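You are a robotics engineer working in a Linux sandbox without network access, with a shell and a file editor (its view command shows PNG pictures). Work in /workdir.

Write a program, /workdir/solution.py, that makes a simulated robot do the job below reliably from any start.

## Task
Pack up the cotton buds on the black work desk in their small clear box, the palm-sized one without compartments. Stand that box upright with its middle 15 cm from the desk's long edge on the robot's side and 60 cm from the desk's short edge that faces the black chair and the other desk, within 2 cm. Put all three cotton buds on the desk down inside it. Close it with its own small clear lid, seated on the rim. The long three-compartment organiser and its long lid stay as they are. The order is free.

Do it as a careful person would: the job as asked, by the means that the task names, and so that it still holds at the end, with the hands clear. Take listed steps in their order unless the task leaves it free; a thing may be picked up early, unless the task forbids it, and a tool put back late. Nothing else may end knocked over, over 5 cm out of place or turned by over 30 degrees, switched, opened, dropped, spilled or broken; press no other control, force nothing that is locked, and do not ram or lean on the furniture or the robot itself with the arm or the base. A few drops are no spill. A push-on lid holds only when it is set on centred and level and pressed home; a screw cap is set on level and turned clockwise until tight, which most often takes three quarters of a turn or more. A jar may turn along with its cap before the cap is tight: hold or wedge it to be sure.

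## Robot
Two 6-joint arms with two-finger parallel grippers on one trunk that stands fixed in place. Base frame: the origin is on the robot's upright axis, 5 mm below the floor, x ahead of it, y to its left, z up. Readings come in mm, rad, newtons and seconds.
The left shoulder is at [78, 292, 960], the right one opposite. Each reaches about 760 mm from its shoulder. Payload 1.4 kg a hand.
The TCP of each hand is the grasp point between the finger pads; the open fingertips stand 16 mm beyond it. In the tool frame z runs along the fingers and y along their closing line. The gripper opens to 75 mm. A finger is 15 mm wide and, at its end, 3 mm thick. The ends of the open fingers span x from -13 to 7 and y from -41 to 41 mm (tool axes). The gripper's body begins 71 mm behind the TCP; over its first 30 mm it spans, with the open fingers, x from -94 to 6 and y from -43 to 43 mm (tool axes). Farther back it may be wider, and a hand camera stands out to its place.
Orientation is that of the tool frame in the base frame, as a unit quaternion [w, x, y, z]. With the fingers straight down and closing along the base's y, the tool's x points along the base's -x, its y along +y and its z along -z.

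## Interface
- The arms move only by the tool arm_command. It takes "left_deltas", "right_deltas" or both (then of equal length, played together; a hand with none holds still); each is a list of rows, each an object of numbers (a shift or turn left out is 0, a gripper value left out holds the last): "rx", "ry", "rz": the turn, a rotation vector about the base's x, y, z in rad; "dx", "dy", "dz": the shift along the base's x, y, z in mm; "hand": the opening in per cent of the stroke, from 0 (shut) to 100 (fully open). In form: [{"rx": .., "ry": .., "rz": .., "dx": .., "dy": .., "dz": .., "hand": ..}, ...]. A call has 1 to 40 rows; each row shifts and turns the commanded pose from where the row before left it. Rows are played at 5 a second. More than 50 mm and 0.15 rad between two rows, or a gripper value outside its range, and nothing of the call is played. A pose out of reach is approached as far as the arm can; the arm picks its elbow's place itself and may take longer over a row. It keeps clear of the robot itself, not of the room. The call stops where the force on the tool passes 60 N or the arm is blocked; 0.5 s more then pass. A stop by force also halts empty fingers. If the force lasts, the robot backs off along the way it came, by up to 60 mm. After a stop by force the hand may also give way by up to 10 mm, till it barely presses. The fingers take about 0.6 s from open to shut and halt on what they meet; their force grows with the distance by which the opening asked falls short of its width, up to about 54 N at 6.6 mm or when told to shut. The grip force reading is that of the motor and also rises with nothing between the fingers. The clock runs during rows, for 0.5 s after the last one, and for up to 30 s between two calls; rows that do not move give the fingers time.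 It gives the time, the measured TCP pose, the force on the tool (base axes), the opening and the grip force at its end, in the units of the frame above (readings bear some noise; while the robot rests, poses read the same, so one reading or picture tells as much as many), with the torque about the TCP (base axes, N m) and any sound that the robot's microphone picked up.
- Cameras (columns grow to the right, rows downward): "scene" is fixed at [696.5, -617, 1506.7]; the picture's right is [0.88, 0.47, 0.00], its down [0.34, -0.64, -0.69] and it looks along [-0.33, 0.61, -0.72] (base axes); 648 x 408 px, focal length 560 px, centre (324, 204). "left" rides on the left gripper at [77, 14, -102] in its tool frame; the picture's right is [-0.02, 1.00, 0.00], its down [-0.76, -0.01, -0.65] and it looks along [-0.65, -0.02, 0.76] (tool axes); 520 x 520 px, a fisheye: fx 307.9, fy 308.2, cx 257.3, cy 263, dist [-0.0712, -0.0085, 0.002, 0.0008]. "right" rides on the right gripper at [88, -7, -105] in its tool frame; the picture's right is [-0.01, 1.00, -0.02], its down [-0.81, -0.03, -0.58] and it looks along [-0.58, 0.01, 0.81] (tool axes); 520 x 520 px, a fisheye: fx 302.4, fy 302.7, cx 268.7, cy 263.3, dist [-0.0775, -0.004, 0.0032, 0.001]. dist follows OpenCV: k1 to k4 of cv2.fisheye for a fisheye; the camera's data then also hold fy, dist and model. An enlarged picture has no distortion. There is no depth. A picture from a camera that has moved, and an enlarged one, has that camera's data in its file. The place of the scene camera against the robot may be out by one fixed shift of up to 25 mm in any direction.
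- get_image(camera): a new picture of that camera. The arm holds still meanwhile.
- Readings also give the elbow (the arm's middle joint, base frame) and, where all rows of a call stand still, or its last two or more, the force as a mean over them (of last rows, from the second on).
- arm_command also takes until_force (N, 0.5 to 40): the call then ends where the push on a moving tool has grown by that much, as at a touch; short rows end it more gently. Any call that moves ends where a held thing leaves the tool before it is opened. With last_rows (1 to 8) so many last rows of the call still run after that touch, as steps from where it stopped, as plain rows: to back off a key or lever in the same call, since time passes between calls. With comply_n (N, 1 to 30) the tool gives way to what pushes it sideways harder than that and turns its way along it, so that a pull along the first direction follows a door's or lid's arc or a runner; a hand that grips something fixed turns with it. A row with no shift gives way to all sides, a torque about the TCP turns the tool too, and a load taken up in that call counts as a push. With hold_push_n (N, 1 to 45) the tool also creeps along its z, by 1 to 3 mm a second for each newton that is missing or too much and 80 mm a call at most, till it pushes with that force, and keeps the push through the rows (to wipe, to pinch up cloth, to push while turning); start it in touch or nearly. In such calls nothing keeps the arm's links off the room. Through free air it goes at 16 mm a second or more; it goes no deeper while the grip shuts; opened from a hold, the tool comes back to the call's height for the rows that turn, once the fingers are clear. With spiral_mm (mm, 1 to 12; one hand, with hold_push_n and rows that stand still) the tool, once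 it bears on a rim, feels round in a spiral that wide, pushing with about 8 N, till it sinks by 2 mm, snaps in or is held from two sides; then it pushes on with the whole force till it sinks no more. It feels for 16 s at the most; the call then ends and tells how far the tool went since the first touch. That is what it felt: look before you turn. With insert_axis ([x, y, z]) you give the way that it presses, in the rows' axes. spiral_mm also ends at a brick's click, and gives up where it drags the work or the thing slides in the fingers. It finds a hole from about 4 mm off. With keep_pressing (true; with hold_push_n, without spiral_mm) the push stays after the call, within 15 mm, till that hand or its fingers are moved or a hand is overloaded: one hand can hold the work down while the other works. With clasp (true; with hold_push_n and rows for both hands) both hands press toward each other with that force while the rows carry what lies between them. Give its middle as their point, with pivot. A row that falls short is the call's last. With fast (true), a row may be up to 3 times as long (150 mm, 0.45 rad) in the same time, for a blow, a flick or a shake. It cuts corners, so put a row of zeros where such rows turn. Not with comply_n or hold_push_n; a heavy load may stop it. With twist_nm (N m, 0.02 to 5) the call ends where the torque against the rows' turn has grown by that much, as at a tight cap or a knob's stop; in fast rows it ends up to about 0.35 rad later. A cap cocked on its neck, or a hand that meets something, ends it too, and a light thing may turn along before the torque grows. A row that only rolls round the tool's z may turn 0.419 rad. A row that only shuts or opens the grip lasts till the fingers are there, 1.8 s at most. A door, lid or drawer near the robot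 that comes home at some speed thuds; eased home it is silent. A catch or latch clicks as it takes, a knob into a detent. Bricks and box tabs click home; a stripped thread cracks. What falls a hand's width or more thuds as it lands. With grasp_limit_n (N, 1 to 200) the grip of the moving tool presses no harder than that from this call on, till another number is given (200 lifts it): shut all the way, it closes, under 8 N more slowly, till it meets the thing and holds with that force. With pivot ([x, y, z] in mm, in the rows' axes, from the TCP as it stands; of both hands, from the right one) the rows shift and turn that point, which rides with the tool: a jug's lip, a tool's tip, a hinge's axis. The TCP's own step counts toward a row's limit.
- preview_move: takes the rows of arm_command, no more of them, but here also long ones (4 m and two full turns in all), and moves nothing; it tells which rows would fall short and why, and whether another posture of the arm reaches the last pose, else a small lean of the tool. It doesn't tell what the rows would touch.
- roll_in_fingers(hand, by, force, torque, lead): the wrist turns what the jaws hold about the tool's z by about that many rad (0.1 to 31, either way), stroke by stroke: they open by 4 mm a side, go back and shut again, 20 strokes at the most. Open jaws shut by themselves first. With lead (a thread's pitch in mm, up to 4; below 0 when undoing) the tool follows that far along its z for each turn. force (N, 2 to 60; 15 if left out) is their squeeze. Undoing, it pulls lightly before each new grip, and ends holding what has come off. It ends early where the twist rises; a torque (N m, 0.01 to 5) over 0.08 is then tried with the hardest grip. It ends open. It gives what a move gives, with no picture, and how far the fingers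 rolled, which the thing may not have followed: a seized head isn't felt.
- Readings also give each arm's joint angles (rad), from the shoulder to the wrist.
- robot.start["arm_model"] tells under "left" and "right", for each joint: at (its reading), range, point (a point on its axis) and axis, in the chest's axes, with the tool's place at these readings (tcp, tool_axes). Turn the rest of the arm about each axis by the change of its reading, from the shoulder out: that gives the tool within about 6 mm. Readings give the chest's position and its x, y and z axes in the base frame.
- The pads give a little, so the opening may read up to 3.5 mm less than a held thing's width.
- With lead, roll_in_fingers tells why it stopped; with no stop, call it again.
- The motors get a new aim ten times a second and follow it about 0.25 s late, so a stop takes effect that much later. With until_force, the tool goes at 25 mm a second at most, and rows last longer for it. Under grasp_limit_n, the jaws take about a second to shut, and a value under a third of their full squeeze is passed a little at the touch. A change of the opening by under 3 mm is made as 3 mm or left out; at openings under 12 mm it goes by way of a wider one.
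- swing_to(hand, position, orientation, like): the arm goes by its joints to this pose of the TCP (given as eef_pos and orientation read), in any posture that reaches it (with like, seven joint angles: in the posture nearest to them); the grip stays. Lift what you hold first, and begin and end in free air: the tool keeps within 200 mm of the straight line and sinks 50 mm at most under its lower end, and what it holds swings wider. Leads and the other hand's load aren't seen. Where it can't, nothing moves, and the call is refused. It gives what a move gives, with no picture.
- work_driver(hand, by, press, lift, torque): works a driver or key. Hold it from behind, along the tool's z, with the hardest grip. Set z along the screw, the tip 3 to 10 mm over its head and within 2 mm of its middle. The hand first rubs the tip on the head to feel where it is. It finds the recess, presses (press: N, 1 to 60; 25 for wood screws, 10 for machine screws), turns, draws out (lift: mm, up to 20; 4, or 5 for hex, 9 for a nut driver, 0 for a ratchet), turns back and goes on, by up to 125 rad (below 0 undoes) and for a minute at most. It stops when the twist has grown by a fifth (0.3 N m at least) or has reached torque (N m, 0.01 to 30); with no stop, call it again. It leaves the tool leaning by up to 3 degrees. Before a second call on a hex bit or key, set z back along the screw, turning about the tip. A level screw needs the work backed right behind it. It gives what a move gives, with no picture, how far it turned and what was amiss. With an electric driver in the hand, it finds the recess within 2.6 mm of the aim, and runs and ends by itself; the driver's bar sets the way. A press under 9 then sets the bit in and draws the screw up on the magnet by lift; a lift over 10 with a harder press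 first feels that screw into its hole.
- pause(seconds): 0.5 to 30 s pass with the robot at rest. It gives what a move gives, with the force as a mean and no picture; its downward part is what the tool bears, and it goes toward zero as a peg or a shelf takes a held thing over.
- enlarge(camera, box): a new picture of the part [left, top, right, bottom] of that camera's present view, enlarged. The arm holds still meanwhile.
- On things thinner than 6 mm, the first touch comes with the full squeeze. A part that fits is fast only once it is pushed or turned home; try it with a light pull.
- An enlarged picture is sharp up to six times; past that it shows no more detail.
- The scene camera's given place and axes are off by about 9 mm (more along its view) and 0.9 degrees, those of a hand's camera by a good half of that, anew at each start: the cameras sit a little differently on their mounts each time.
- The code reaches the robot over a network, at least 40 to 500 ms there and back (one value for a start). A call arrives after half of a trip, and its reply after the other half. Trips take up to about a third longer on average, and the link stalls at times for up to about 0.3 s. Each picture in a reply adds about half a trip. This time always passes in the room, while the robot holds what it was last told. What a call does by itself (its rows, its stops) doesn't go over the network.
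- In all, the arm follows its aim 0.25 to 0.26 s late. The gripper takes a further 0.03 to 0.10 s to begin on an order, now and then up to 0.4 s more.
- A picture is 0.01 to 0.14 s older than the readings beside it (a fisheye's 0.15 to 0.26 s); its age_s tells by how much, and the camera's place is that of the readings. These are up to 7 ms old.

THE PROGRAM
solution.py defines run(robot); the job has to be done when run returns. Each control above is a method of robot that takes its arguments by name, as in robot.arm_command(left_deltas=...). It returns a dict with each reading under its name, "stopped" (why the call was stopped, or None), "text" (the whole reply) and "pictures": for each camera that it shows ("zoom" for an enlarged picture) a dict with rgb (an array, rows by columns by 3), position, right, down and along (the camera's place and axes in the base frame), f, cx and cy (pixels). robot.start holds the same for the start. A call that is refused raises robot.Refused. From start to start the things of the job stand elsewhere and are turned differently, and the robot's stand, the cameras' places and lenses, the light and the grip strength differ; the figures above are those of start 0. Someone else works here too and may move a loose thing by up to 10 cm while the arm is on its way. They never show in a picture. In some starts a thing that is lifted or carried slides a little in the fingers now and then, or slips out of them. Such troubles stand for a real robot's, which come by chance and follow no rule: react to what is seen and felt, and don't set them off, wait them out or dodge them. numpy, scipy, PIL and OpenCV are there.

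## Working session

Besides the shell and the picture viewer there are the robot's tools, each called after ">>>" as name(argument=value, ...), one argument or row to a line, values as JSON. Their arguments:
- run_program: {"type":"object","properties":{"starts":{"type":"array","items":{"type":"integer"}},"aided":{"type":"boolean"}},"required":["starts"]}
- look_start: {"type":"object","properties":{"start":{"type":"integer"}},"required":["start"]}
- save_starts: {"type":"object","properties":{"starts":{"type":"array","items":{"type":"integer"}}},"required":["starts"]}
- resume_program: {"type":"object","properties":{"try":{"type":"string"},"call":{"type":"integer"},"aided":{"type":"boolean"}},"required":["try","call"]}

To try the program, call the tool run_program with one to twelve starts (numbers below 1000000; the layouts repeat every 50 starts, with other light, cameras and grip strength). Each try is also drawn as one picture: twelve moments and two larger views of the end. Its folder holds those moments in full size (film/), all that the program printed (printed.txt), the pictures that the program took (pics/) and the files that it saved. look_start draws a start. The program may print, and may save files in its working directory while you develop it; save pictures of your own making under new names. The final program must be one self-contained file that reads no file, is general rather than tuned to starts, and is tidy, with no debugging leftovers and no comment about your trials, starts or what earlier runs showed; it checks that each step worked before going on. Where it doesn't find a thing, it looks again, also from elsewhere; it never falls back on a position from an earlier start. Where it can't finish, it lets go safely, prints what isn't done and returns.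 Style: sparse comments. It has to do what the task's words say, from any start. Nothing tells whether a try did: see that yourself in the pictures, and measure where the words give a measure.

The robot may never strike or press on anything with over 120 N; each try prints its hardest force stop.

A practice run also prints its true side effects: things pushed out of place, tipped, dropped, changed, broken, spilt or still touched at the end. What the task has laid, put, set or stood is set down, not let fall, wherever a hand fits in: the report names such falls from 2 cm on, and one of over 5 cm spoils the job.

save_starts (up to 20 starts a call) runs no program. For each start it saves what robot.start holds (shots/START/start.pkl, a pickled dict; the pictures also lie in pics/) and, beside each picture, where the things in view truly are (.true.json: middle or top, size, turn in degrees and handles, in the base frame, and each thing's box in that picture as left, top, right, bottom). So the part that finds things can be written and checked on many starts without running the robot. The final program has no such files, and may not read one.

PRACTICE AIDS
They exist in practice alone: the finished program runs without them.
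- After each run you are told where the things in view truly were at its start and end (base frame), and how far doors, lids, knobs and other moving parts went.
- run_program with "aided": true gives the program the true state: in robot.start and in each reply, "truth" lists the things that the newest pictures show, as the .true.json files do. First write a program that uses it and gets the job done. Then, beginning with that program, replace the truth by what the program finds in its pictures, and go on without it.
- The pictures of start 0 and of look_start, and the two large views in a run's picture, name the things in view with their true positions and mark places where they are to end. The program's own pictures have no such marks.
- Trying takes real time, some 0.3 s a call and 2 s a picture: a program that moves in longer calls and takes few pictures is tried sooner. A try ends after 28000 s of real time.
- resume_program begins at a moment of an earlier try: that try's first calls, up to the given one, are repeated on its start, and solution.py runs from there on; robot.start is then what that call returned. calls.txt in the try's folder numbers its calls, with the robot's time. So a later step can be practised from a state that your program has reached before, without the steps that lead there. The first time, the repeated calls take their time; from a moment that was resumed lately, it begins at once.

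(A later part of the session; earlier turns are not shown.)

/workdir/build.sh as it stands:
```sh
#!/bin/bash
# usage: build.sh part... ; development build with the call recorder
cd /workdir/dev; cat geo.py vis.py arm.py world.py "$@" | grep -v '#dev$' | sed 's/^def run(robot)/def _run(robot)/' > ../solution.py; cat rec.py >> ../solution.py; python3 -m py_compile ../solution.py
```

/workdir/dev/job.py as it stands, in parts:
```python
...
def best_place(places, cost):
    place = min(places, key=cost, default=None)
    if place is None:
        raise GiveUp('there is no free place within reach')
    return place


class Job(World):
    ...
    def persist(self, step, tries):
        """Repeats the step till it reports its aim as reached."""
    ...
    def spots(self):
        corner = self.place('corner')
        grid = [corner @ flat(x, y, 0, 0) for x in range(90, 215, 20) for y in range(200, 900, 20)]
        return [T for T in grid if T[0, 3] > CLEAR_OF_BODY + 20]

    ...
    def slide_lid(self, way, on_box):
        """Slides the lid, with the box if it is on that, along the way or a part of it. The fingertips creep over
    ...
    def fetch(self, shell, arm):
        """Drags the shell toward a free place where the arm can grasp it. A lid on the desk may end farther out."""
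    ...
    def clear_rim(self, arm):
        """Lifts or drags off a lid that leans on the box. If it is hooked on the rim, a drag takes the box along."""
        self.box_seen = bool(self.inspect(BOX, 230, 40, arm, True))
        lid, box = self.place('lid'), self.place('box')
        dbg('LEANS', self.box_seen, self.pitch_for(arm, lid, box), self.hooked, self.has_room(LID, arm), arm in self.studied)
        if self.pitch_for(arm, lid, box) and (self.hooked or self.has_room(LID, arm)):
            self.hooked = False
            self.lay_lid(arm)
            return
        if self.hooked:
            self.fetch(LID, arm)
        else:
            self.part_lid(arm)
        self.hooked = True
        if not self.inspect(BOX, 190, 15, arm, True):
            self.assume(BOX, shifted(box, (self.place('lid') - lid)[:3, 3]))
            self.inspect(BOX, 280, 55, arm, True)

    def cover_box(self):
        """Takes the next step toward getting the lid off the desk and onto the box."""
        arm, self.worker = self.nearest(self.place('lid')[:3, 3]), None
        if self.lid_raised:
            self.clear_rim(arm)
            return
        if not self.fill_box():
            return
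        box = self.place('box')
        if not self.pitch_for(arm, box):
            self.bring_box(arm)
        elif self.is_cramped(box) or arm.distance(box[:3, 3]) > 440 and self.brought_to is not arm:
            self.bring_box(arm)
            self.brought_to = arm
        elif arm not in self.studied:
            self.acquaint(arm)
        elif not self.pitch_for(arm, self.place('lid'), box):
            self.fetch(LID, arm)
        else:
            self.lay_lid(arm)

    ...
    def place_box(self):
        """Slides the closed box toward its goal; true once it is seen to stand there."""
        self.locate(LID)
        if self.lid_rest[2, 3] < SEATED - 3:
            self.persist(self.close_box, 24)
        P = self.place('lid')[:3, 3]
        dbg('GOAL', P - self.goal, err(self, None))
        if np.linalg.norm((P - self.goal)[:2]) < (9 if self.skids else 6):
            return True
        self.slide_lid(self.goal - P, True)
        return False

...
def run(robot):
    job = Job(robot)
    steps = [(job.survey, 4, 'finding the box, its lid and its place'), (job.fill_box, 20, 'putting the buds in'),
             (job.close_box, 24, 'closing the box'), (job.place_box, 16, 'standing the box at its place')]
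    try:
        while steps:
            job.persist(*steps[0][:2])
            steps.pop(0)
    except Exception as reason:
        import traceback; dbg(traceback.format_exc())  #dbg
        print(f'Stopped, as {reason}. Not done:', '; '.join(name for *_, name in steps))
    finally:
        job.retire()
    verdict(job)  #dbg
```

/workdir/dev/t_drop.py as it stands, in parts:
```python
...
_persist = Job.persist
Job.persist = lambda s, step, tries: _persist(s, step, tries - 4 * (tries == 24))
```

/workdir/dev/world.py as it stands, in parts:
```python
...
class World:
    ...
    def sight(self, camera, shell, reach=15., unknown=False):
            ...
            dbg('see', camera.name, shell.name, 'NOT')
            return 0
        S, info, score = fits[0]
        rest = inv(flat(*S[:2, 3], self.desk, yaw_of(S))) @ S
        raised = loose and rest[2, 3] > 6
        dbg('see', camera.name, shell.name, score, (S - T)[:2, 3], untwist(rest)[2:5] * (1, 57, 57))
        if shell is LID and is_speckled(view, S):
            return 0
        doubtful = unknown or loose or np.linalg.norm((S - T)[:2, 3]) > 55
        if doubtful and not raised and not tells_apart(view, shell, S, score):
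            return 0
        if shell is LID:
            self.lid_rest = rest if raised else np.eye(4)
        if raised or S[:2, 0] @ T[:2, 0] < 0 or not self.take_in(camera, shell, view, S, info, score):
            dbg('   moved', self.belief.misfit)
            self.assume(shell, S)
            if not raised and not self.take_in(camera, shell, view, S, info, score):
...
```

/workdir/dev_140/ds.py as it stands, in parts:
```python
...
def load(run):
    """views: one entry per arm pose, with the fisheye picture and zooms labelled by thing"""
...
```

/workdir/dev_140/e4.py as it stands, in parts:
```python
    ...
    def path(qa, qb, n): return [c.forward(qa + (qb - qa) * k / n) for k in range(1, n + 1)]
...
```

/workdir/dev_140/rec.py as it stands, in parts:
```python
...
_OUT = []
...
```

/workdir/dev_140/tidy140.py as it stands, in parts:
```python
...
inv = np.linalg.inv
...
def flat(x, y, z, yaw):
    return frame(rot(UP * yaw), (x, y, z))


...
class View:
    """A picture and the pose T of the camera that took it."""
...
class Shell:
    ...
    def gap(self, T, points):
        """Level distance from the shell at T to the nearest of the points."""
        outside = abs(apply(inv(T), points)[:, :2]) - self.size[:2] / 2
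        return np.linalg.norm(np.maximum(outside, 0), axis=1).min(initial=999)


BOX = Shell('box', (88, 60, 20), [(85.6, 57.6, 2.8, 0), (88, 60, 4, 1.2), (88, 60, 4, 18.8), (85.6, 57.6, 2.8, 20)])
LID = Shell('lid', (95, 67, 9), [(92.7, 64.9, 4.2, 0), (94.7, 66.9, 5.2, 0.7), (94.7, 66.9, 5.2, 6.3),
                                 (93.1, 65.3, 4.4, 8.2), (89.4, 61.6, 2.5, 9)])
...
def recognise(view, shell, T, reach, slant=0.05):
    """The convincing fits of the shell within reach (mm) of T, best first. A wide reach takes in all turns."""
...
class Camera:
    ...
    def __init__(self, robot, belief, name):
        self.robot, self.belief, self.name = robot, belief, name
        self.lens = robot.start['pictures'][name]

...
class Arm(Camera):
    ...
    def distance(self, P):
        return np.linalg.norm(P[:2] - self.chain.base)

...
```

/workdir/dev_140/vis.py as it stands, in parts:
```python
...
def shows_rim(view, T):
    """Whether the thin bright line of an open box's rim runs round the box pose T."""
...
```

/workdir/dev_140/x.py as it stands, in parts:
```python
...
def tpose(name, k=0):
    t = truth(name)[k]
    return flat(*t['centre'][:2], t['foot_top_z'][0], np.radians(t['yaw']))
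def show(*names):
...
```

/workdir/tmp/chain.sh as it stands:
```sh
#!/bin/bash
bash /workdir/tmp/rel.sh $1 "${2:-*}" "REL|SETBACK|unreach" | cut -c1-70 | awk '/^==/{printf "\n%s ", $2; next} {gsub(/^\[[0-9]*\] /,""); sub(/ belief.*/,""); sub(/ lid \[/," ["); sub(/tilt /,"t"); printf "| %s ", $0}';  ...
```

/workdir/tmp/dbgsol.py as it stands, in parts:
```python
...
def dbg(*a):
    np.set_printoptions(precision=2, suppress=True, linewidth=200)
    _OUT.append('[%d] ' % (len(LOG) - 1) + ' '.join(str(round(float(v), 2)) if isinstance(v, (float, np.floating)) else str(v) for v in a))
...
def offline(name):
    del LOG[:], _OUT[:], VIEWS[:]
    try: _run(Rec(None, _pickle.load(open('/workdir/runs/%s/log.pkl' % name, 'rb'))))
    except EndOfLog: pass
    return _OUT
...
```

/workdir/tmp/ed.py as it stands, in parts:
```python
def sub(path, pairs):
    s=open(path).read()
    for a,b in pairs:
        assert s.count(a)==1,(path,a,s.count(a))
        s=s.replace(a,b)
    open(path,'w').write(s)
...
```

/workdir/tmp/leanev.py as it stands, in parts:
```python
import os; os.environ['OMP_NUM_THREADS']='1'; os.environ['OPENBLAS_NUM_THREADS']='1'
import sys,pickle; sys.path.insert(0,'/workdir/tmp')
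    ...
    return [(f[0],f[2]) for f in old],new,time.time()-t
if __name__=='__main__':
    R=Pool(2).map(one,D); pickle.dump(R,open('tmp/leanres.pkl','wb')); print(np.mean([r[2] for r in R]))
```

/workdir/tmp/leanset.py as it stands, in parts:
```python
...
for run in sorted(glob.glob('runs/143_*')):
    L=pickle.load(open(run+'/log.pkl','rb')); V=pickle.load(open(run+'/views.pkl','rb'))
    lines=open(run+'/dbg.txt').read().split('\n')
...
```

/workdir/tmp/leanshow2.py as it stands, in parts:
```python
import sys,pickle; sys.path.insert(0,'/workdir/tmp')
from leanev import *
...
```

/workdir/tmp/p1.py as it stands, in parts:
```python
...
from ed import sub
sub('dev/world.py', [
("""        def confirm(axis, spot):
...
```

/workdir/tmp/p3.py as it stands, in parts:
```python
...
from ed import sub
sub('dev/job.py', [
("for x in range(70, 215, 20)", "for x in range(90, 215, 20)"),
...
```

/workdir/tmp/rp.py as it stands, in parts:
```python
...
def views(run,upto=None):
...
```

>>> run_program(
  starts=[2001,2004,2008,2016,2019,2022,2034,2039],
  aided=true,
)

```text
start 2001: the program ran to its end; ended at 666 s after 238 calls; force stops 0; side effects: none; picture: runs/144_start2001/film.png
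truly, at the start (base frame, mm): cotton bud box middle [401.0, -124.0, 768.0], turned -3.0 degrees; work desk top [652.0, 47.0, 758.0], turned -91.0 degrees; cotton bud middle [428.0, 196.0, 760.0], turned -139.0 degrees; cotton bud middle [357.0, -3.0, 760.0], turned 64.0 degrees; cotton bud middle [586.0, 70.0, 760.0], turned 91.0 degrees; cotton bud box lid middle [582.0, -150.0, 763.0], turned 29.0 degrees; practice tile middle [559.0, 397.0, 763.0], turned -18.0 degrees; nail sticker sheet middle [658.0, -317.0, 759.0], its own corners [[635.0, -363.0, 758.0], [696.0, -352.0, 758.0], [681.0, -271.0, 758.0], [620.0, -283.0, 758.0]], 100% lying open
truly, at the end (base frame, mm): cotton bud box middle [501.0, -166.0, 768.0], turned -13.0 degrees; work desk top [652.0, 47.0, 758.0], turned -91.0 degrees; cotton bud middle [428.0, 196.0, 760.0], turned -139.0 degrees; cotton bud middle [357.0, -3.0, 760.0], turned 64.0 degrees; cotton bud middle [586.0, 70.0, 760.0], turned 91.0 degrees; cotton bud box lid middle [501.0, -166.0, 778.0], turned -13.0 degrees; practice tile middle [559.0, 397.0, 763.0], turned -18.0 degrees; sixty second key middle [616.0, 502.0, 848.0], slid to -0.0 (shut 0.0, open 2.0); thirty second key middle [617.0, 586.0, 848.0], slid to -0.0 (shut 0.0, open 2.0); nail lamp middle [651.0, 544.0, 803.0], turned -91.0 degrees
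truly, parts that move: sixty second key slides from 0 (shut) to 2 (open) mm: -0 at the start, -0 to -0 on the way, -0 at the end; thirty second key slides from 0 (shut) to 2 (open) mm: -0 at the start, -0 to -0 on the way, -0 at the end
VERDICT goal [  59. -207.] buds 0 lid [ 0.  0. 10.] 0 setbacks 5 sets 1 presses 1

start 2004: the program ran to its end; ended at 1272 s after 470 calls; force stops 0; side effects: none; picture: runs/144_start2004/film.png
truly, at the start (base frame, mm): cotton bud box middle [416.0, -318.0, 758.0], turned -1.0 degrees; work desk top [682.0, 13.0, 748.0], turned -94.0 degrees; cotton bud middle [376.0, 94.0, 750.0], turned 142.0 degrees; cotton bud middle [397.0, -155.0, 750.0], turned -81.0 degrees; cotton bud middle [591.0, 96.0, 750.0], turned 161.0 degrees; cotton bud box lid middle [589.0, -108.0, 752.0], turned 150.0 degrees; nail sticker sheet middle [668.0, -352.0, 748.0], its own corners [[643.0, -396.0, 748.0], [704.0, -388.0, 748.0], [694.0, -307.0, 748.0], [632.0, -315.0, 748.0]], 100% lying open; black bead pouch middle [761.0, -294.0, 755.0]
truly, at the end (base frame, mm): cotton bud box middle [521.0, -160.0, 758.0], turned -50.0 degrees; work desk top [682.0, 13.0, 748.0], turned -94.0 degrees; cotton bud middle [376.0, 94.0, 750.0], turned 142.0 degrees; cotton bud middle [380.0, -164.0, 750.0], turned -69.0 degrees; cotton bud middle [591.0, 96.0, 750.0], turned 161.0 degrees; cotton bud box lid middle [521.0, -160.0, 767.0], turned 130.0 degrees; sixty second key middle [671.0, 469.0, 838.0], slid to -0.0 (shut 0.0, open 2.0); thirty second key middle [676.0, 553.0, 838.0], slid to -0.0 (shut 0.0, open 2.0)
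truly, parts that move: sixty second key slides from 0 (shut) to 2 (open) mm: -0 at the start, -0 to -0 on the way, -0 at the end; thirty second key slides from 0 (shut) to 2 (open) mm: -0 at the start, -0 to -0 on the way, -0 at the end
Stopped, as the lid lay too near the box. Not done: closing the box; standing the box at its place
VERDICT goal [  49. -178.] buds 0 lid [0. 0. 9.] 0 setbacks 3 sets 2 presses 2

start 2008: the program ran to its end; ended at 496 s after 204 calls; force stops 0; side effects: none; picture: runs/144_start2008/film.png
truly, at the start (base frame, mm): cotton bud box middle [441.0, -249.0, 758.0], turned 0.0 degrees; work desk top [706.0, 50.0, 748.0], turned -89.0 degrees; cotton bud middle [407.0, 234.0, 750.0], turned -3.0 degrees; cotton bud middle [435.0, -169.0, 750.0], turned -131.0 degrees; cotton bud middle [684.0, 153.0, 750.0], turned -81.0 degrees; cotton bud box lid middle [670.0, -28.0, 753.0], turned -104.0 degrees
truly, at the end (base frame, mm): cotton bud box middle [443.0, -205.0, 758.0], turned -44.0 degrees; work desk top [706.0, 50.0, 748.0], turned -89.0 degrees; cotton bud middle [407.0, 234.0, 750.0], turned -3.0 degrees; cotton bud middle [436.0, -146.0, 750.0], turned -136.0 degrees; cotton bud middle [684.0, 153.0, 750.0], turned -81.0 degrees; cotton bud box lid middle [443.0, -205.0, 768.0], turned 136.0 degrees; sixty second key middle [662.0, 504.0, 838.0], slid to -0.0 (shut 0.0, open 2.0); thirty second key middle [661.0, 588.0, 838.0], slid to -0.0 (shut 0.0, open 2.0)
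truly, parts that move: sixty second key slides from 0 (shut) to 2 (open) mm: -0 at the start, -0 to -0 on the way, -0 at the end; thirty second key slides from 0 (shut) to 2 (open) mm: -0 at the start, -0 to -0 on the way, -0 at the end
VERDICT goal [ -53. -241.] buds 0 lid [ 0.  0. 10.] 0 setbacks 2 sets 1 presses 1

start 2016: the program ran to its end; ended at 520 s after 192 calls; force stops 0; side effects: none; picture: runs/144_start2016/film.png
truly, at the start (base frame, mm): cotton bud box middle [462.0, -169.0, 769.0], turned -1.0 degrees; work desk top [697.0, 145.0, 759.0], turned -86.0 degrees; cotton bud middle [403.0, 328.0, 761.0], turned 38.0 degrees; cotton bud middle [376.0, 91.0, 761.0], turned -75.0 degrees; cotton bud middle [608.0, 137.0, 761.0], turned 154.0 degrees; cotton bud box lid middle [524.0, -73.0, 764.0], turned 94.0 degrees
truly, at the end (base frame, mm): cotton bud box middle [503.0, -121.0, 769.0], turned -11.0 degrees; work desk top [697.0, 145.0, 759.0], turned -86.0 degrees; cotton bud middle [403.0, 328.0, 761.0], turned 38.0 degrees; cotton bud middle [376.0, 91.0, 761.0], turned -75.0 degrees; cotton bud middle [608.0, 137.0, 761.0], turned 154.0 degrees; cotton bud box lid middle [503.0, -121.0, 779.0], turned -11.0 degrees; sixty second key middle [625.0, 595.0, 849.0], slid to -0.0 (shut 0.0, open 2.0); practice tile middle [612.0, 443.0, 764.0], turned -18.0 degrees; thirty second key middle [618.0, 679.0, 849.0], slid to -0.0 (shut 0.0, open 2.0)
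truly, parts that move: sixty second key slides from 0 (shut) to 2 (open) mm: -0 at the start, -0 to -0 on the way, -0 at the end; thirty second key slides from 0 (shut) to 2 (open) mm: -0 at the start, -0 to -0 on the way, -0 at the end
VERDICT goal [  15. -241.] buds 0 lid [ 0.  0. 10.] 0 setbacks 2 sets 1 presses 1

start 2019: the program ran to its end; ended at 609 s after 239 calls; force stops 0; side effects: none; picture: runs/144_start2019/film.png
truly, at the start (base frame, mm): cotton bud box middle [441.0, -55.0, 768.0], turned 6.0 degrees; work desk top [696.0, 48.0, 758.0], turned -89.0 degrees; cotton bud middle [363.0, 189.0, 760.0], turned -132.0 degrees; cotton bud middle [369.0, 2.0, 760.0], turned -15.0 degrees; cotton bud middle [580.0, 159.0, 760.0], turned -103.0 degrees; cotton bud box lid middle [596.0, -133.0, 763.0], turned -51.0 degrees; practice tile middle [627.0, 330.0, 763.0], turned -28.0 degrees
truly, at the end (base frame, mm): cotton bud box middle [479.0, -125.0, 768.0], turned 2.0 degrees; work desk top [696.0, 48.0, 758.0], turned -89.0 degrees; cotton bud middle [363.0, 189.0, 760.0], turned -132.0 degrees; cotton bud middle [369.0, 2.0, 760.0], turned -15.0 degrees; cotton bud middle [580.0, 159.0, 760.0], turned -103.0 degrees; cotton bud box lid middle [479.0, -125.0, 778.0], turned 2.0 degrees; sixty second key middle [647.0, 502.0, 848.0], slid to -0.0 (shut 0.0, open 2.0); thirty second key middle [645.0, 586.0, 848.0], slid to -0.0 (shut 0.0, open 2.0); practice tile middle [627.0, 330.0, 763.0], turned -28.0 degrees; nail lamp middle [680.0, 545.0, 803.0], turned -89.0 degrees
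truly, parts that move: sixty second key slides from 0 (shut) to 2 (open) mm: -0 at the start, -0 to -0 on the way, -0 at the end; thirty second key slides from 0 (shut) to 2 (open) mm: -0 at the start, -0 to -0 on the way, -0 at the end
VERDICT goal [  -7. -159.] buds 0 lid [ 0.  0. 10.] 0 setbacks 4 sets 1 presses 1

start 2022: the program ran to its end; ended at 573 s after 219 calls; force stops 0; side effects: none; picture: runs/144_start2022/film.png
truly, at the start (base frame, mm): cotton bud box middle [439.0, -20.0, 762.0], turned -4.0 degrees; work desk top [720.0, 57.0, 752.0], turned -90.0 degrees; cotton bud middle [573.0, 230.0, 754.0], turned 45.0 degrees; cotton bud middle [509.0, -61.0, 754.0], turned 90.0 degrees; cotton bud middle [465.0, 264.0, 754.0], turned 101.0 degrees; cotton bud box lid middle [596.0, -145.0, 757.0], turned 66.0 degrees
truly, at the end (base frame, mm): cotton bud box middle [478.0, -159.0, 762.0], turned 2.0 degrees; work desk top [720.0, 57.0, 752.0], turned -90.0 degrees; cotton bud middle [573.0, 230.0, 754.0], turned 45.0 degrees; cotton bud middle [509.0, -61.0, 754.0], turned 90.0 degrees; cotton bud middle [465.0, 264.0, 754.0], turned 101.0 degrees; cotton bud box lid middle [479.0, -159.0, 772.0], turned 2.0 degrees; sixty second key middle [682.0, 512.0, 842.0], slid to -0.0 (shut 0.0, open 2.0); practice tile middle [643.0, 389.0, 757.0], turned 17.0 degrees; thirty second key middle [682.0, 596.0, 842.0], slid to -0.0 (shut 0.0, open 2.0)
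truly, parts that move: sixty second key slides from 0 (shut) to 2 (open) mm: -0 at the start, -0 to -0 on the way, -0 at the end; thirty second key slides from 0 (shut) to 2 (open) mm: -0 at the start, -0 to -0 on the way, -0 at the end
VERDICT goal [ -32. -206.] buds 0 lid [ 1.  0. 10.] 0 setbacks 2 sets 1 presses 1

start 2034: the program ran to its end; ended at 1096 s after 352 calls; force stops 0; side effects: none; picture: runs/144_start2034/film.png
truly, at the start (base frame, mm): cotton bud box middle [425.0, -51.0, 752.0], turned 7.0 degrees; work desk top [685.0, 58.0, 742.0], turned -86.0 degrees; cotton bud middle [406.0, 164.0, 744.0], turned 176.0 degrees; cotton bud middle [391.0, 63.0, 744.0], turned -81.0 degrees; cotton bud middle [550.0, 259.0, 744.0], turned 77.0 degrees; cotton bud box lid middle [535.0, -170.0, 746.0], turned 60.0 degrees
truly, at the end (base frame, mm): cotton bud box middle [428.0, -110.0, 752.0], turned 0.0 degrees; work desk top [685.0, 58.0, 742.0], turned -86.0 degrees; cotton bud middle [406.0, 164.0, 744.0], turned 176.0 degrees; cotton bud middle [391.0, 63.0, 744.0], turned -81.0 degrees; cotton bud middle [550.0, 259.0, 744.0], turned 77.0 degrees; cotton bud box lid middle [537.0, -79.0, 746.0], turned 22.0 degrees; sixty second key middle [616.0, 509.0, 832.0], slid to -0.0 (shut 0.0, open 2.0); thirty second key middle [611.0, 592.0, 832.0], slid to -0.0 (shut 0.0, open 2.0); nail lamp middle [647.0, 553.0, 787.0], turned -86.0 degrees
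truly, parts that move: sixty second key slides from 0 (shut) to 2 (open) mm: -0 at the start, -0 to -0 on the way, -0 at the end; thirty second key slides from 0 (shut) to 2 (open) mm: -0 at the start, -0 to -0 on the way, -0 at the end
Stopped, as the lid was lost from sight. Not done: closing the box; standing the box at its place
VERDICT goal [ -48. -143.] buds 0 lid [109.  31.  -6.] 0 setbacks 19 sets 0 presses 0

start 2039: the program ran to its end; ended at 561 s after 221 calls; force stops 0; side effects: none; picture: runs/144_start2039/film.png
truly, at the start (base frame, mm): cotton bud box middle [404.0, -245.0, 757.0], turned 6.0 degrees; work desk top [705.0, 62.0, 747.0], turned -89.0 degrees; cotton bud middle [494.0, 201.0, 749.0], turned -171.0 degrees; cotton bud middle [406.0, -43.0, 749.0], turned 101.0 degrees; cotton bud middle [595.0, 244.0, 749.0], turned 104.0 degrees; cotton bud box lid middle [602.0, -139.0, 752.0], turned 163.0 degrees
truly, at the end (base frame, mm): cotton bud box middle [439.0, -214.0, 757.0], turned 3.0 degrees; work desk top [705.0, 62.0, 747.0], turned -89.0 degrees; cotton bud middle [494.0, 201.0, 749.0], turned -171.0 degrees; cotton bud middle [406.0, -43.0, 749.0], turned 101.0 degrees; cotton bud middle [595.0, 244.0, 749.0], turned 104.0 degrees; cotton bud box lid middle [439.0, -215.0, 767.0], turned -177.0 degrees; sixty second key middle [658.0, 515.0, 837.0], slid to -0.0 (shut 0.0, open 2.0); practice tile middle [616.0, 403.0, 752.0], turned -10.0 degrees
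truly, parts that move: sixty second key slides from 0 (shut) to 2 (open) mm: -0 at the start, -0 to -0 on the way, -0 at the end; thirty second key slides from 0 (shut) to 2 (open) mm: -0 at the start, -0 to -0 on the way, -0 at the end
VERDICT goal [ -56. -262.] buds 0 lid [ 0. -1. 10.] 0 setbacks 2 sets 2 presses 1
```

```bash
cd /workdir && cp dev/tidy140.py solution.py; for s in 2004; do echo "=== $s"; grep -E "\] (REL|LEANS|SETBACK|TAKE|DRAG|LIE|ON |BRING|TRUE bud box lid)" runs/144_start$s/dbg.txt | grep -v "SETBACK dropped" | sed 's/belief.*//; s/  */ /g' | cut -c1-110 | head -70; done; echo === 2034;  grep -E "\] (REL|LEANS|SETBACK|TAKE|DRAG|LIE|ON |BRING|TRUE bud box|see|cand|   moved|   misfit|   rival|   rim)" runs/144_start2034/dbg.txt | awk '/DROPPED/{f=1} f' | sed 's/belief.*//; s/  */ /g' | cut -c1-110 | head -170
```

```text
=== 2004
[45] DRAG right 0.3 1.4 [ 603.57 -100.78] [ 566.77 -110.26] 0
[53] TRUE bud box lid [562.0, -120.0, 752.0] 150.0 0 [748.0, 757.0]
[57] DRAG right 0.2 1.4 [ 577.68 -113.99] [ 517.93 -123.76] 0
[63] TRUE bud box lid [514.0, -127.0, 752.0] 151.0 0 [748.0, 757.0]
[72] TAKE lid right 0.1 66.7 [ 0.7 1.34 17.74] [2.5 0.9 2.9]
[78] REL DROPPED box [477.0, -297.0] -1.0 lid [-92. -25. 5.] -18.0 tilt 11 [ 0. 30.] 
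[101] LEANS True 0.1 False True True
[105] TAKE lid right 0.1 66.7 [ 0.48 0.28 15.71] [1. 0.3 2. ]
[111] REL DROPPED box [477.0, -297.0] -1.0 lid [46. 48. 4.] -24.0 tilt 18 [ 0. 29.] 
[138] LEANS True 0.3 False False True
[138] DRAG right 0.1 0.0 [ 519.57 -260.38] [ 540.11 -214.79] 0
[145] TRUE bud box lid [548.0, -207.0, 762.0] 154.0 18 [748.0, 777.0]
[151] LEANS True None True False True
[151] DRAG right 0.1 1.4 [ 556.33 -217.49] [ 511.05 -135.88] 0
[161] TRUE bud box lid [510.0, -125.0, 762.0] 126.0 18 [748.0, 777.0]
[173] LEANS True None True False True
[173] DRAG right 0.1 0.0 [ 518.02 -134.95] [464.33 -52.01] 0
[184] TRUE bud box lid [464.0, -40.0, 762.0] 110.0 18 [748.0, 777.0]
[196] LEANS True None True False True
[196] DRAG right 0.1 0.0 [458.44 -25.82] [ 493.62 -118.15] 0
[207] TRUE bud box lid [507.0, -131.0, 762.0] 126.0 18 [748.0, 777.0]
[219] LEANS True None True False True
[219] DRAG right 0.1 0.0 [ 513.7 -141.62] [467.42 -54.33] 0
[229] TRUE bud box lid [468.0, -43.0, 762.0] 110.0 18 [748.0, 777.0]
[241] LEANS True None True False True
[241] DRAG right 0.1 0.0 [463.7 -28.94] [ 490.96 -123.9 ] 0
[252] TRUE bud box lid [504.0, -137.0, 762.0] 123.0 18 [748.0, 777.0]
[264] LEANS True None True False True
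[264] DRAG right 0.1 0.0 [ 510.77 -147.3 ] [467.8 -58.33] 0
[273] TRUE bud box lid [469.0, -47.0, 762.0] 107.0 18 [748.0, 777.0]
[285] LEANS True None True False True
[285] DRAG right 0.1 0.0 [463.44 -32.54] [ 496.8 -125.53] 0
[296] TRUE bud box lid [513.0, -135.0, 752.0] 123.0 0 [748.0, 757.0]
[314] DRAG right 0.1 1.4 [ 504.9 -143.7] [ 536.5 -104.95] 0
[322] TRUE bud box lid [554.0, -95.0, 752.0] 123.0 0 [748.0, 757.0]
[322] SETBACK the lid lay too near the box
[326] DRAG right 0.2 1.4 [ 564.05 -101.88] [491.37 -34.96] 0
[333] TRUE bud box lid [490.0, -24.0, 752.0] 124.0 0 [748.0, 757.0]
[342] TAKE lid right 0.1 66.7 [-0.04 0.33 17.44] [3.5 2.1 3.5]
[350] ON [-3.44 -2.37 19.47 -0.02 -0.05 0.32] [0.1 0.4 0.8]
[353] REL FREE box [431.0, -145.0] -54.0 lid [-5. 1. 14.] 0.0 tilt 6 [14. 34.] 
[358] REL NUDGE box [463.0, -120.0] -52.0 lid [-3. 4. 12.] 0.0 tilt 3 [14. 29.] 
[366] LIE 6.03 16.62 [-2.35 2.55 56.89]
[370] TAKE lid right 0.93 66.7 [-29.8 -1.4 9.88] [-1.2 -0.5 0.5]
[374] REL TIPPED box [468.0, -132.0] -52.0 lid [ 31. -32. 46.] 7.0 tilt 72 [ 9. 104.] 
[376] REL PUSHED 0.6 -1.6 -9.9 box [468.0, -132.0] -52.0 lid [ 29. -34. 37.] 4.0 tilt 72 [ 0. 94.] 
[378] REL PUSHED 1.5 -0.7 -1.1 box [468.0, -132.0] -52.0 lid [ 30. -34. 36.] 3.0 tilt 72 [ 0. 93.] 
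[380] REL PUSHED 1.2 -0.7 -1.1 box [468.0, -132.0] -52.0 lid [ 30. -34. 36.] 2.0 tilt 72 [ 0. 93.] 
[382] REL PUSHED 1.3 -1.0 -0.5 box [468.0, -132.0] -52.0 lid [ 30. -34. 36.] 2.0 tilt 72 [ 0. 93.] 
[384] REL PUSHED 0.3 -0.3 -1.0 box [468.0, -132.0] -52.0 lid [ 30. -34. 36.] 1.0 tilt 72 [ 0. 93.] 
[386] REL PUSHED 0.5 -1.0 -0.9 box [468.0, -132.0] -52.0 lid [ 30. -34. 36.] 1.0 tilt 72 [ 0. 93.] 
[388] REL PUSHED -1.3 -2.3 -1.8 box [468.0, -132.0] -52.0 lid [ 29. -33. 36.] 1.0 tilt 70 [ 0. 92.] 
[390] REL PUSHED -8.4 -3.4 -5.5 box [460.0, -132.0] -51.0 lid [ 25. -30. 12.] 3.0 tilt 7 [12. 35.] 
[394] REL FREED box [468.0, -155.0] -50.0 lid [-11. 33. 12.] -12.0 tilt 8 [10. 34.] 
[403] REL PRESSED box [468.0, -154.0] -50.0 lid [-11. 33. 12.] -12.0 tilt 8 [10. 34.] 
[413] LIE 15.48 16.85 [ 1.79 7.42 56.49]
[417] TAKE lid right 0.1 66.7 [ 0.57 -0.76 16.39] [0.5 0.4 2.6]
[423] ON [-2.79 -2.17 21.31 0.1 -0.22 -0.06] [0. 0. 1.7]
[426] REL FREE box [470.0, -153.0] -50.0 lid [-8. 2. 14.] -1.0 tilt 6 [13. 34.] 
[431] REL NUDGE box [497.0, -131.0] -51.0 lid [-5. 7. 11.] 0.0 tilt 4 [14. 29.] 
[439] LIE 10.45 20.33 [-1.03 4.57 56.77]
[447] LIE 10.6 20.54 [-0.81 5.02 56.76]
[452] REL NUDGE box [520.0, -160.0] -50.0 lid [ 0. -1. 10.] 0.0 tilt 1 [15. 25.] 
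[460] LIE 2.47 15.04 [-1.08 0.47 56.98]
[468] REL PRESSED box [521.0, -160.0] -50.0 lid [0. 0. 9.] 0.0 tilt 0 [15. 24.] 
=== 2034
[74] REL DROPPED box [427.0, -91.0] 4.0 lid [94. 3. 5.] 32.0 tilt 11 [ 0. 30.] 
[76] SETBACK dropped
[83] see right lid NOT
[85] see right lid NOT
[87] see right lid NOT
[89] see scene lid NOT
[91] cand right lid 0.84 [425. -87.5] 3.0
[93] see right lid 0.6 [ 2.96 -1.94] [ 8.79 -20.23 -3.57]
[93] moved 0.91
[93] misfit 0.91 err [-91.04 -12.44 7.98 -18.93]
[95] see right lid 0.63 [0.33 1.44] [ 7.11 -19.14 -1.15]
[95] moved 0.91
[95] misfit 0.91 err [-90.71 -10.99 6.3 -18.46]
[97] see right box 0.71 [-0.05 0.07] [ 0.47 -1.2 0.03]
[97] rival 0.65
[97] rim 0.14
[97] misfit 0.97 err [-1.96 0.98 -0.66 -0.35]
[97] LEANS True 0.1 False True True
[103] TAKE lid right 0.1 2.5 [ 3.01 4.23 15.92] [-2.2 -2.1 3.2]
[105] SETBACK the fingers missed the lid
[107] see right lid 0.6 [ 1.28 -23.02] [-4.94 -1. -5.31]
[107] rival 0.77
[109] see right lid 0.58 [ -4.81 -21.11] [-2.41 -1.41 5.67]
[109] rival 0.73
[111] see right lid 0.62 [ 1.14 -21.95] [15.38 12.63 0.02]
[111] moved 0.97
[111] misfit 0.97 err [-95.56 -31.94 14.71 -21.62]
[113] see right lid 0.59 [-0.02 0.43] [-4.47 -1.74 -5.15]
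[113] rival 0.75
[115] see right lid 0.69 [-5.62 0.73] [-1.14 -1.9 0.7 ]
[115] rival 0.78
[117] see right lid 0.74 [-0.77 -6.48] [-2.99 1.7 -1.76]
[117] rival 0.74
[117] rim 0.25
[117] SETBACK the lid was lost from sight
[119] see right lid 0.63 [ 0.28 -0. ] [-4.21 -3.03 -4.24]
[119] rival 0.67
[121] see right lid 0.7 [-5.86 0.85] [-1.1 -1.73 0.72]
[121] rival 0.77
[123] see right lid 0.64 [ 0.02 -2.51] [12.32 16.09 0.04]
[123] moved 0.97
[123] misfit 0.97 err [-95.54 -34.44 11.65 -21.66]
[125] see right lid 0.6 [-0.95 1.16] [ 9.42 -22. -1.09]
[125] moved 0.97
[125] misfit 0.97 err [-96.49 -33.29 8.75 -21.69]
[127] see right lid 0.71 [-5.05 1.82] [-1.11 -1.69 0.72]
[127] rival 0.79
[129] see right lid 0.72 [ 0.12 -5.17] [-2.89 1.54 -1.8 ]
[129] rival 0.75
[129] LIE 27.05 9.42 [-2.26 21.36 52.8 ]
[134] TAKE lid right 0.1 2.5 [ 2.61 4.42 14.5 ] [ 0.1 -0.7 3.2]
[136] SETBACK the fingers missed the lid
[138] see right lid 0.6 [ 3.67 -24.34] [-4.27 0.84 -5.9 ]
[138] rival 0.77
[140] see right lid 0.59 [ -2.4 -21.82] [-0.66 -1.05 -0.13]
[140] rival 0.77
[142] see right lid 0.78 [ 2.96 -29.36] [-1.7 -2.03 0.11]
[142] rival 0.82
[144] see scene lid 0.53 [ 3.59 -22.15] [13.37 11.09 5.12]
[144] moved 0.97
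[144] misfit 0.97 err [-92.91 -55.44 12.7 -23.16]
[146] see right lid 0.59 [-0.67 -1.36] [-1.07 25.06 -1.42]
[146] rival 0.6
[146] rim 0.14
[148] see right lid 0.71 [-6.21 0.39] [-1.21 -2.26 0.18]
[148] rival 0.79
[150] see right lid 0.78 [-1.62 -6.91] [-3.2 1.1 -1.87]
[150] rival 0.77
[150] rim 0.27
[150] SETBACK the lid was lost from sight
[152] see right lid 0.62 [-0.77 -1.26] [-0.88 24.07 -1.38]
[152] rival 0.63
[152] rim 0.12
[154] see right lid 0.71 [-5.71 0.2 ] [-1.09 -1.8 0.31]
[154] rival 0.78
[156] see right lid 0.65 [-0.19 -2.49] [13.79 16.05 0.29]
[156] moved 0.97
[156] misfit 0.97 err [-93.09 -57.92 13.13 -21.83]
[158] see right lid 0.59 [-0.56 1.36] [-0.87 25.24 -1.36]
[158] rival 0.59
[158] rim 0.14
[160] see right lid 0.72 [-5.68 2.94] [-1.23 -1.13 0.2 ]
[160] rival 0.79
[162] see right lid 0.78 [-1.41 -4.54] [-3.48 1.36 -1.95]
[162] rival 0.78
[162] rim 0.27
[162] SETBACK the lid was lost from sight
[164] see right lid 0.61 [-1.59 -0.21] [ 18.03 -27.99 -1.89]
[164] moved 0.97
[164] misfit 0.97 err [-94.68 -58.13 17.37 -21.96]
[166] see right lid 0.58 [1.13 1.72] [-1.87 24.98 -1.45]
[166] rival 0.6
[166] rim 0.12
[168] see right lid 0.73 [-4.28 3.21] [-1.09 -1.15 0.18]
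[168] rival 0.79
[170] see right lid 0.76 [ 0.25 -3.94] [-3.18 1.47 -2.02]
[170] rival 0.76
[170] rim 0.27
[170] SETBACK the lid was lost from sight
[172] see right lid 0.62 [0.98 1.54] [-1.46 24.13 -1.55]
[172] rival 0.63
[172] rim 0.09
[174] see right lid 0.73 [-4.03 3.02] [-0.71 -1.18 0.1 ]
[174] rival 0.79
[176] see right lid 0.65 [1.34 0.41] [13.67 16.9 0.36]
[176] moved 0.97
[176] misfit 0.97 err [-93.34 -57.72 13.01 -21.92]
[178] see right lid 0.58 [-0.24 1.11] [-1. 24.35 -1.32]
[178] rival 0.59
[178] rim 0.13
[180] see right lid 0.72 [-5.75 2.64] [-1.22 -1.3 0.07]
[180] rival 0.79
[182] see right lid 0.62 [0.04 0.12] [14.8 17.4 0.41]
[182] moved 0.97
[182] misfit 0.97 err [-93.31 -57.6 14.14 -21.94]
[182] LIE 20.82 14.8 [ 1.31 -17.08 54.36]
[190] TAKE lid right 0.1 2.3 [ 0.65 -1.33 14.95] [-2. 0. 1.9]
[192] SETBACK the fingers missed the lid
[194] see right lid 0.6 [-2.1 31.13] [ 4.07 -9.77 -0.21]
[194] rival 0.65
[196] see right lid 0.64 [-6.65 32.7 ] [-0.48 2.43 -0.73]
[196] rival 0.73
[198] see right lid 0.59 [-1.82 27.57] [10.5 23.39 1.53]
[198] moved 0.97
[198] misfit 0.97 err [-95.13 -30.03 9.83 -22.17]
[200] see right box 0.73 [ 1.48 -16.61] [ 0.31 -0.72 0.97]
[200] rival 0.63
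[200] rim 0.14
[200] moved 9.32
[200] misfit 0.78 err [-1.32 0.61 -0.62 0.4 ]
[200] LEANS True 0.1 False True True
[207] TAKE lid right 0.1 2.3 [ 1.86 -3.32 12.1 ] [-2.7 -0.7 1.7]
[209] SETBACK the fingers missed the lid
[211] see right lid 0.61 [-0.49 25.37] [ 11.8 -15.08 -1.44]
[211] moved 0.78
[211] misfit 0.78 err [-107.62 -3.66 11.18 -20.29]
[213] see right box 0.76 [-0.63 23.66] [0.56 0.13 0. ]
[213] rival 0.71
[213] rim 0.16
[213] moved 24.19
[213] misfit 0.56 err [-1.9 0.27 -0.57 0.12]
[213] LEANS True 0.1 False True True
[217] TAKE lid right 0.1 61.9 [ 0.83 0.8 14.47] [-4.6 -2.9 0.7]
[219] SETBACK the fingers missed the lid
[221] see right lid 0.63 [-0.08 2.53] [ 10.44 -20.87 -1.02]
[221] moved 0.56
[221] misfit 0.56 err [-107.7 -1.13 9.87 -19.97]
[223] see right box 0.73 [-0.11 1.23] [ 0.31 -0.24 -0.21]
[223] rival 0.65
[223] rim 0.13
[223] misfit 1.3 err [-2.03 -0.16 -0.54 0.14]
[223] LEANS True 0.1 False True True
[228] TAKE lid right 0.1 2.3 [ 1.03 3.06 12.79] [-5.4 -3.8 1.8]
[230] SETBACK the fingers missed the lid
[232] see right lid 0.61 [ 2.15 -25.99] [-4.95 0.29 -5.48]
[232] rival 0.78
[234] see right lid 0.57 [ -4.32 -24.43] [ 0.06 -0.6 -1.3 ]
[234] rival 0.75
[236] see right lid 0.62 [ 1.94 -23.89] [17.21 13.09 0.26]
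[236] moved 1.3
[236] misfit 1.3 err [-105.75 -25.02 16.66 -20.58]
[238] see right lid 0.62 [-1.43 -3.26] [ 19.32 -28.43 -1.26]
[238] moved 1.3
[238] misfit 1.3 err [-107.19 -28.28 18.78 -20.7 ]
[240] see right lid 0.71 [-4.7 3.38] [-1.44 -1.41 0.51]
[240] rival 0.81
[242] see right lid 0.74 [ 0.54 -4.08] [-3.47 1.87 -2.18]
[242] rival 0.77
[242] LIE 34.18 19.32 [-1.74 27.23 50.04]
[248] TAKE lid right 0.1 2.3 [ 1.91 0.56 16.04] [-0.4 1.4 0.3]
```

```bash
cd /workdir && python3 - <<'EOF'
import sys; sys.path.insert(0,'tmp')
from ed import sub, swap
sub('dev/world.py',[
('''        doubtful = unknown or loose''','''        steep = raised and S[2, 2] < 0.985 and BOX.gap(self.place('box'), [S[:3, 3]]) < 5
        if steep and any(fit[2] > score for fit in recognise(view, BOX, S @ inv(rest), 25)):
            dbg('   just the box')
            return 0
        doubtful = unknown or loose'''),
])
sub('dev/job.py',[
('''        if self.hooked:
            self.fetch(LID, arm)
        else:''','''        if self.hooked:
            middle, ends = (lid + box)[:3, 3] / 2, [S[:3, 3] for S in self.spots()]
            end = best_place((P for P in ends if np.linalg.norm(P - middle) > 15),
                             lambda P: abs(arm.distance(P) - 370) + 0.3 * np.linalg.norm(P - middle))
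            self.slide_lid(end - middle, False)
        else:'''),
('''            self.clear_rim(arm)
            return
''','''            self.clear_rim(arm)
            return
        self.hooked = False
'''),
("(job.close_box, 24, 'closing","(job.close_box, 30, 'closing"),
("self.persist(self.close_box, 24)","self.persist(self.close_box, 30)"),
])
EOF
./build.sh x.py job.py; cp solution.py tmp/dbgsol.py; cp dev/tidy140.py solution.py
cat > tmp/steep.py <<'EOF'
import os; os.environ['OMP_NUM_THREADS']='1'; os.environ['OPENBLAS_NUM_THREADS']='1'
import sys,pickle,glob,re; sys.path.insert(0,'/workdir/tmp')
from dbgsol import *
from multiprocessing import Pool
cv2.setNumThreads(1)
class W:
    box_seen=False
    def __init__(s,box): s.box=box; s.desk=box[2,3]
    def place(s,n): return s.box
def one(run):
    L=pickle.load(open(run+'/log.pkl','rb')); V=pickle.load(open(run+'/views.pkl','rb')); out=[]
    lines=[l for l in open(run+'/dbg.txt').read().split('\n') if '] see ' in l or 'misfit' in l]
    for l,m in zip(lines,lines[1:]):
        if '] see ' not in l or l.split()[3]!='lid' or 'NOT' in l or 'err [' not in m: continue
        i=int(l[1:l.index(']')]); z,a,b=map(float,l[l.rindex('[')+1:-1].split())
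        if z<6 or np.hypot(a,b)<10 or len(out)>=6: continue
        e=np.array(m[m.index('err [')+5:m.rindex(']')].split(),float); tr={}
        for n,k,r in L[:i+1]:
            for t in r.get('truth',[]): tr[t['name']]=t
        B,Ld=tr['cotton bud box'],tr['cotton bud box lid']; box=flat(*B['centre'][:2],B['foot_top_z'][0]-1.3,np.radians(B['yaw']))
        G=flat(*(e[:2]+Ld['centre'][:2]),box[2,3],np.radians(Ld['yaw']+e[3]))
        if BOX.gap(box,[G[:3,3]])>=5 and len(out)>=2: continue
        f=recognise(View(L[i][2]['pictures']['zoom'],V[i]),BOX,G,25)
        out.append('%s %d %s real=%s gap %.0f lid %s box %.2f'%(run[5:],i,l.split()[2],np.hypot(*e[:2])<12,BOX.gap(box,[G[:3,3]]),l.split()[4],f[0][2] if f else 0))
    return out
if __name__=='__main__':
    for o in Pool(2).map(one,sorted(glob.glob('runs/14[34]_*')),1): print('\n'.join(o))
EOF
time python3 tmp/steep.py
```

```text
143_start2001 85 right real=True gap 19 lid 0.74 box 0.88
143_start2001 87 right real=True gap 19 lid 0.7 box 0.86
143_start2001 335 right real=False gap 0 lid 0.63 box 0.71
143_start2004 251 right real=True gap 27 lid 0.54 box 0.50
143_start2004 273 right real=True gap 28 lid 0.55 box 0.50
143_start2008 146 right real=True gap 30 lid 0.61 box 0.60
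143_start2008 148 right real=True gap 30 lid 0.63 box 0.48
143_start2008 172 right real=False gap 0 lid 0.59 box 0.76
143_start2008 228 right real=False gap 0 lid 0.59 box 0.71
143_start2008 312 right real=False gap 0 lid 0.65 box 0.74
143_start2008 403 right real=False gap 0 lid 0.64 box 0.71
143_start2011 225 left real=True gap 28 lid 0.82 box 0.60
143_start2011 227 left real=True gap 29 lid 0.83 box 0.64
143_start2016 93 right real=True gap 28 lid 0.79 box 0.77
143_start2016 95 right real=True gap 29 lid 0.83 box 0.68
143_start2019 135 right real=True gap 24 lid 0.79 box 0.82
143_start2019 137 right real=True gap 24 lid 0.79 box 0.76
143_start2022 116 right real=True gap 33 lid 0.83 box 0.57
143_start2022 118 right real=True gap 33 lid 0.85 box 0.60
143_start2025 180 left real=True gap 40 lid 0.81 box 0.85
143_start2025 182 left real=True gap 40 lid 0.78 box 0.88
143_start2034 94 right real=True gap 34 lid 0.65 box 0.68
143_start2034 96 right real=True gap 35 lid 0.63 box 0.77
143_start2034 521 left real=True gap 0 lid 0.51 box 0.68
143_start2039 98 right real=True gap 45 lid 0.79 box 0.47
143_start2039 100 right real=True gap 46 lid 0.73 box 0.00
143_start2039 368 right real=False gap 0 lid 0.63 box 0.86
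143_start2039 382 scene real=False gap 0 lid 0.76 box 0.00
144_start2001 89 right real=True gap 19 lid 0.85 box 0.85
144_start2001 91 right real=True gap 19 lid 0.84 box 0.84
144_start2001 138 right real=False gap 0 lid 0.6 box 0.70
144_start2001 152 scene real=False gap 0 lid 0.55 box 0.72
144_start2004 97 right real=True gap 43 lid 0.69 box 0.67
144_start2004 99 right real=True gap 44 lid 0.63 box 0.00
144_start2008 106 right real=True gap 37 lid 0.66 box 0.76
144_start2008 108 right real=True gap 37 lid 0.63 box 0.43
144_start2016 75 right real=True gap 27 lid 0.7 box 0.70
144_start2016 77 right real=True gap 30 lid 0.66 box 0.65
144_start2016 117 right real=False gap 0 lid 0.57 box 0.66

144_start2022 116 right real=True gap 25 lid 0.82 box 0.89
144_start2022 118 right real=True gap 25 lid 0.83 box 0.85
144_start2034 93 right real=False gap 0 lid 0.6 box 0.70
144_start2034 95 right real=False gap 0 lid 0.63 box 0.71
144_start2034 111 right real=False gap 0 lid 0.62 box 0.74
144_start2034 123 right real=False gap 0 lid 0.64 box 0.77
144_start2034 125 right real=False gap 0 lid 0.6 box 0.74
144_start2034 144 scene real=False gap 0 lid 0.53 box 0.90
144_start2039 88 right real=True gap 19 lid 0.77 box 0.90
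144_start2039 90 right real=True gap 19 lid 0.73 box 0.84
144_start2039 156 right real=True gap 0 lid 0.62 box 0.66
144_start2039 166 right real=True gap 0 lid 0.65 box 0.75
144_start2039 168 right real=True gap 0 lid 0.68 box 0.69
real	0m24.382s
user	0m45.075s
sys	0m1.448s
```

```bash
cd /workdir && python3 - <<'EOF'
s=open('tmp/steep.py').read()
s=s.replace("if BOX.gap(box,[G[:3,3]])>=5 and len(out)>=2: continue","if BOX.gap(box,[G[:3,3]])>=5: continue")
s=s.replace("f[0][2] if f else 0))\n","f[0][2] if f else 0))\n        if f: shows_rim(View(L[i][2]['pictures']['zoom'],V[i]),f[0][0]); import dbgsol; out[-1]+=' '+dbgsol._OUT[-1][5:]+' true tilt %s rel %s'%(Ld['tilt'],np.subtract(Ld['centre'],B['centre']))\n")
s=s.replace("sorted(glob.glob('runs/14[34]_*'))","[r for r in sorted(glob.glob('runs/14[34]_*')+glob.glob('runs/13[0-9]_*')) if os.path.exists(r+'/views.pkl') and 'REL' in open(r+'/dbg.txt').read()]").replace("print('\\n'.join(o))","o and print('\\n'.join(o))")
open('tmp/steep.py','w').write(s)
EOF
time python3 tmp/steep.py
```

```text
143_start2001 335 right real=False gap 0 lid 0.63 box 0.71    rim 0.22 true tilt 0 rel [-65.   1.  -5.]
143_start2008 172 right real=False gap 0 lid 0.59 box 0.76    rim 0.19 true tilt 0 rel [  34. -110.   -5.]
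143_start2008 228 right real=False gap 0 lid 0.59 box 0.71    rim 0.27 true tilt 0 rel [  34. -110.   -5.]
143_start2008 312 right real=False gap 0 lid 0.65 box 0.74    rim 0.27 true tilt 0 rel [  34. -110.   -5.]
143_start2008 403 right real=False gap 0 lid 0.64 box 0.71    rim 0.2 true tilt 0 rel [  35. -127.   -5.]
143_start2008 410 right real=False gap 0 lid 0.54 box 0.60    rim 0.38 true tilt 0 rel [ 33. -68.  -5.]
143_start2034 521 left real=True gap 0 lid 0.51 box 0.68    rim 0.09 true tilt 6 rel [-7. -6. 14.]
143_start2039 368 right real=False gap 0 lid 0.63 box 0.86    rim 0.16 true tilt 13 rel [ 37. -73.   5.]
143_start2039 382 scene real=False gap 0 lid 0.76 box 0.00
144_start2001 138 right real=False gap 0 lid 0.6 box 0.70    rim 0.18 true tilt 0 rel [ 96. -17.  -5.]
144_start2001 152 scene real=False gap 0 lid 0.55 box 0.72    rim 0.44 true tilt 0 rel [ 96. -17.  -5.]
144_start2016 117 right real=False gap 0 lid 0.57 box 0.66    rim 0.13 true tilt 20 rel [  5. -49.   6.]
144_start2034 93 right real=False gap 0 lid 0.6 box 0.70    rim 0.14 true tilt 11 rel [92. 14.  5.]
144_start2034 95 right real=False gap 0 lid 0.63 box 0.71    rim 0.17 true tilt 11 rel [92. 14.  5.]
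144_start2034 111 right real=False gap 0 lid 0.62 box 0.74    rim 0.2 true tilt 0 rel [98. 35. -6.]
144_start2034 123 right real=False gap 0 lid 0.64 box 0.77    rim 0.2 true tilt 0 rel [98. 35. -6.]
144_start2034 125 right real=False gap 0 lid 0.6 box 0.74    rim 0.14 true tilt 0 rel [98. 35. -6.]
144_start2034 144 scene real=False gap 0 lid 0.53 box 0.90    rim 0.34 true tilt 0 rel [96. 59. -6.]
144_start2039 156 right real=True gap 0 lid 0.62 box 0.66    rim 0.1 true tilt 6 rel [-4.  4. 14.]
144_start2039 166 right real=True gap 0 lid 0.65 box 0.75    rim 0.1 true tilt 6 rel [-8. -7. 14.]
144_start2039 168 right real=True gap 0 lid 0.68 box 0.69    rim 0.09 true tilt 6 rel [-8. -7. 14.]
real	0m18.938s
user	0m20.112s
sys	0m2.305s
```

```bash
cd /workdir && sed -i 's/tries - 4 \* (tries == 24)/min(tries, 18)/' dev/t_drop.py && ./build.sh x.py job.py t_drop.py
```

```text
(no output)
```

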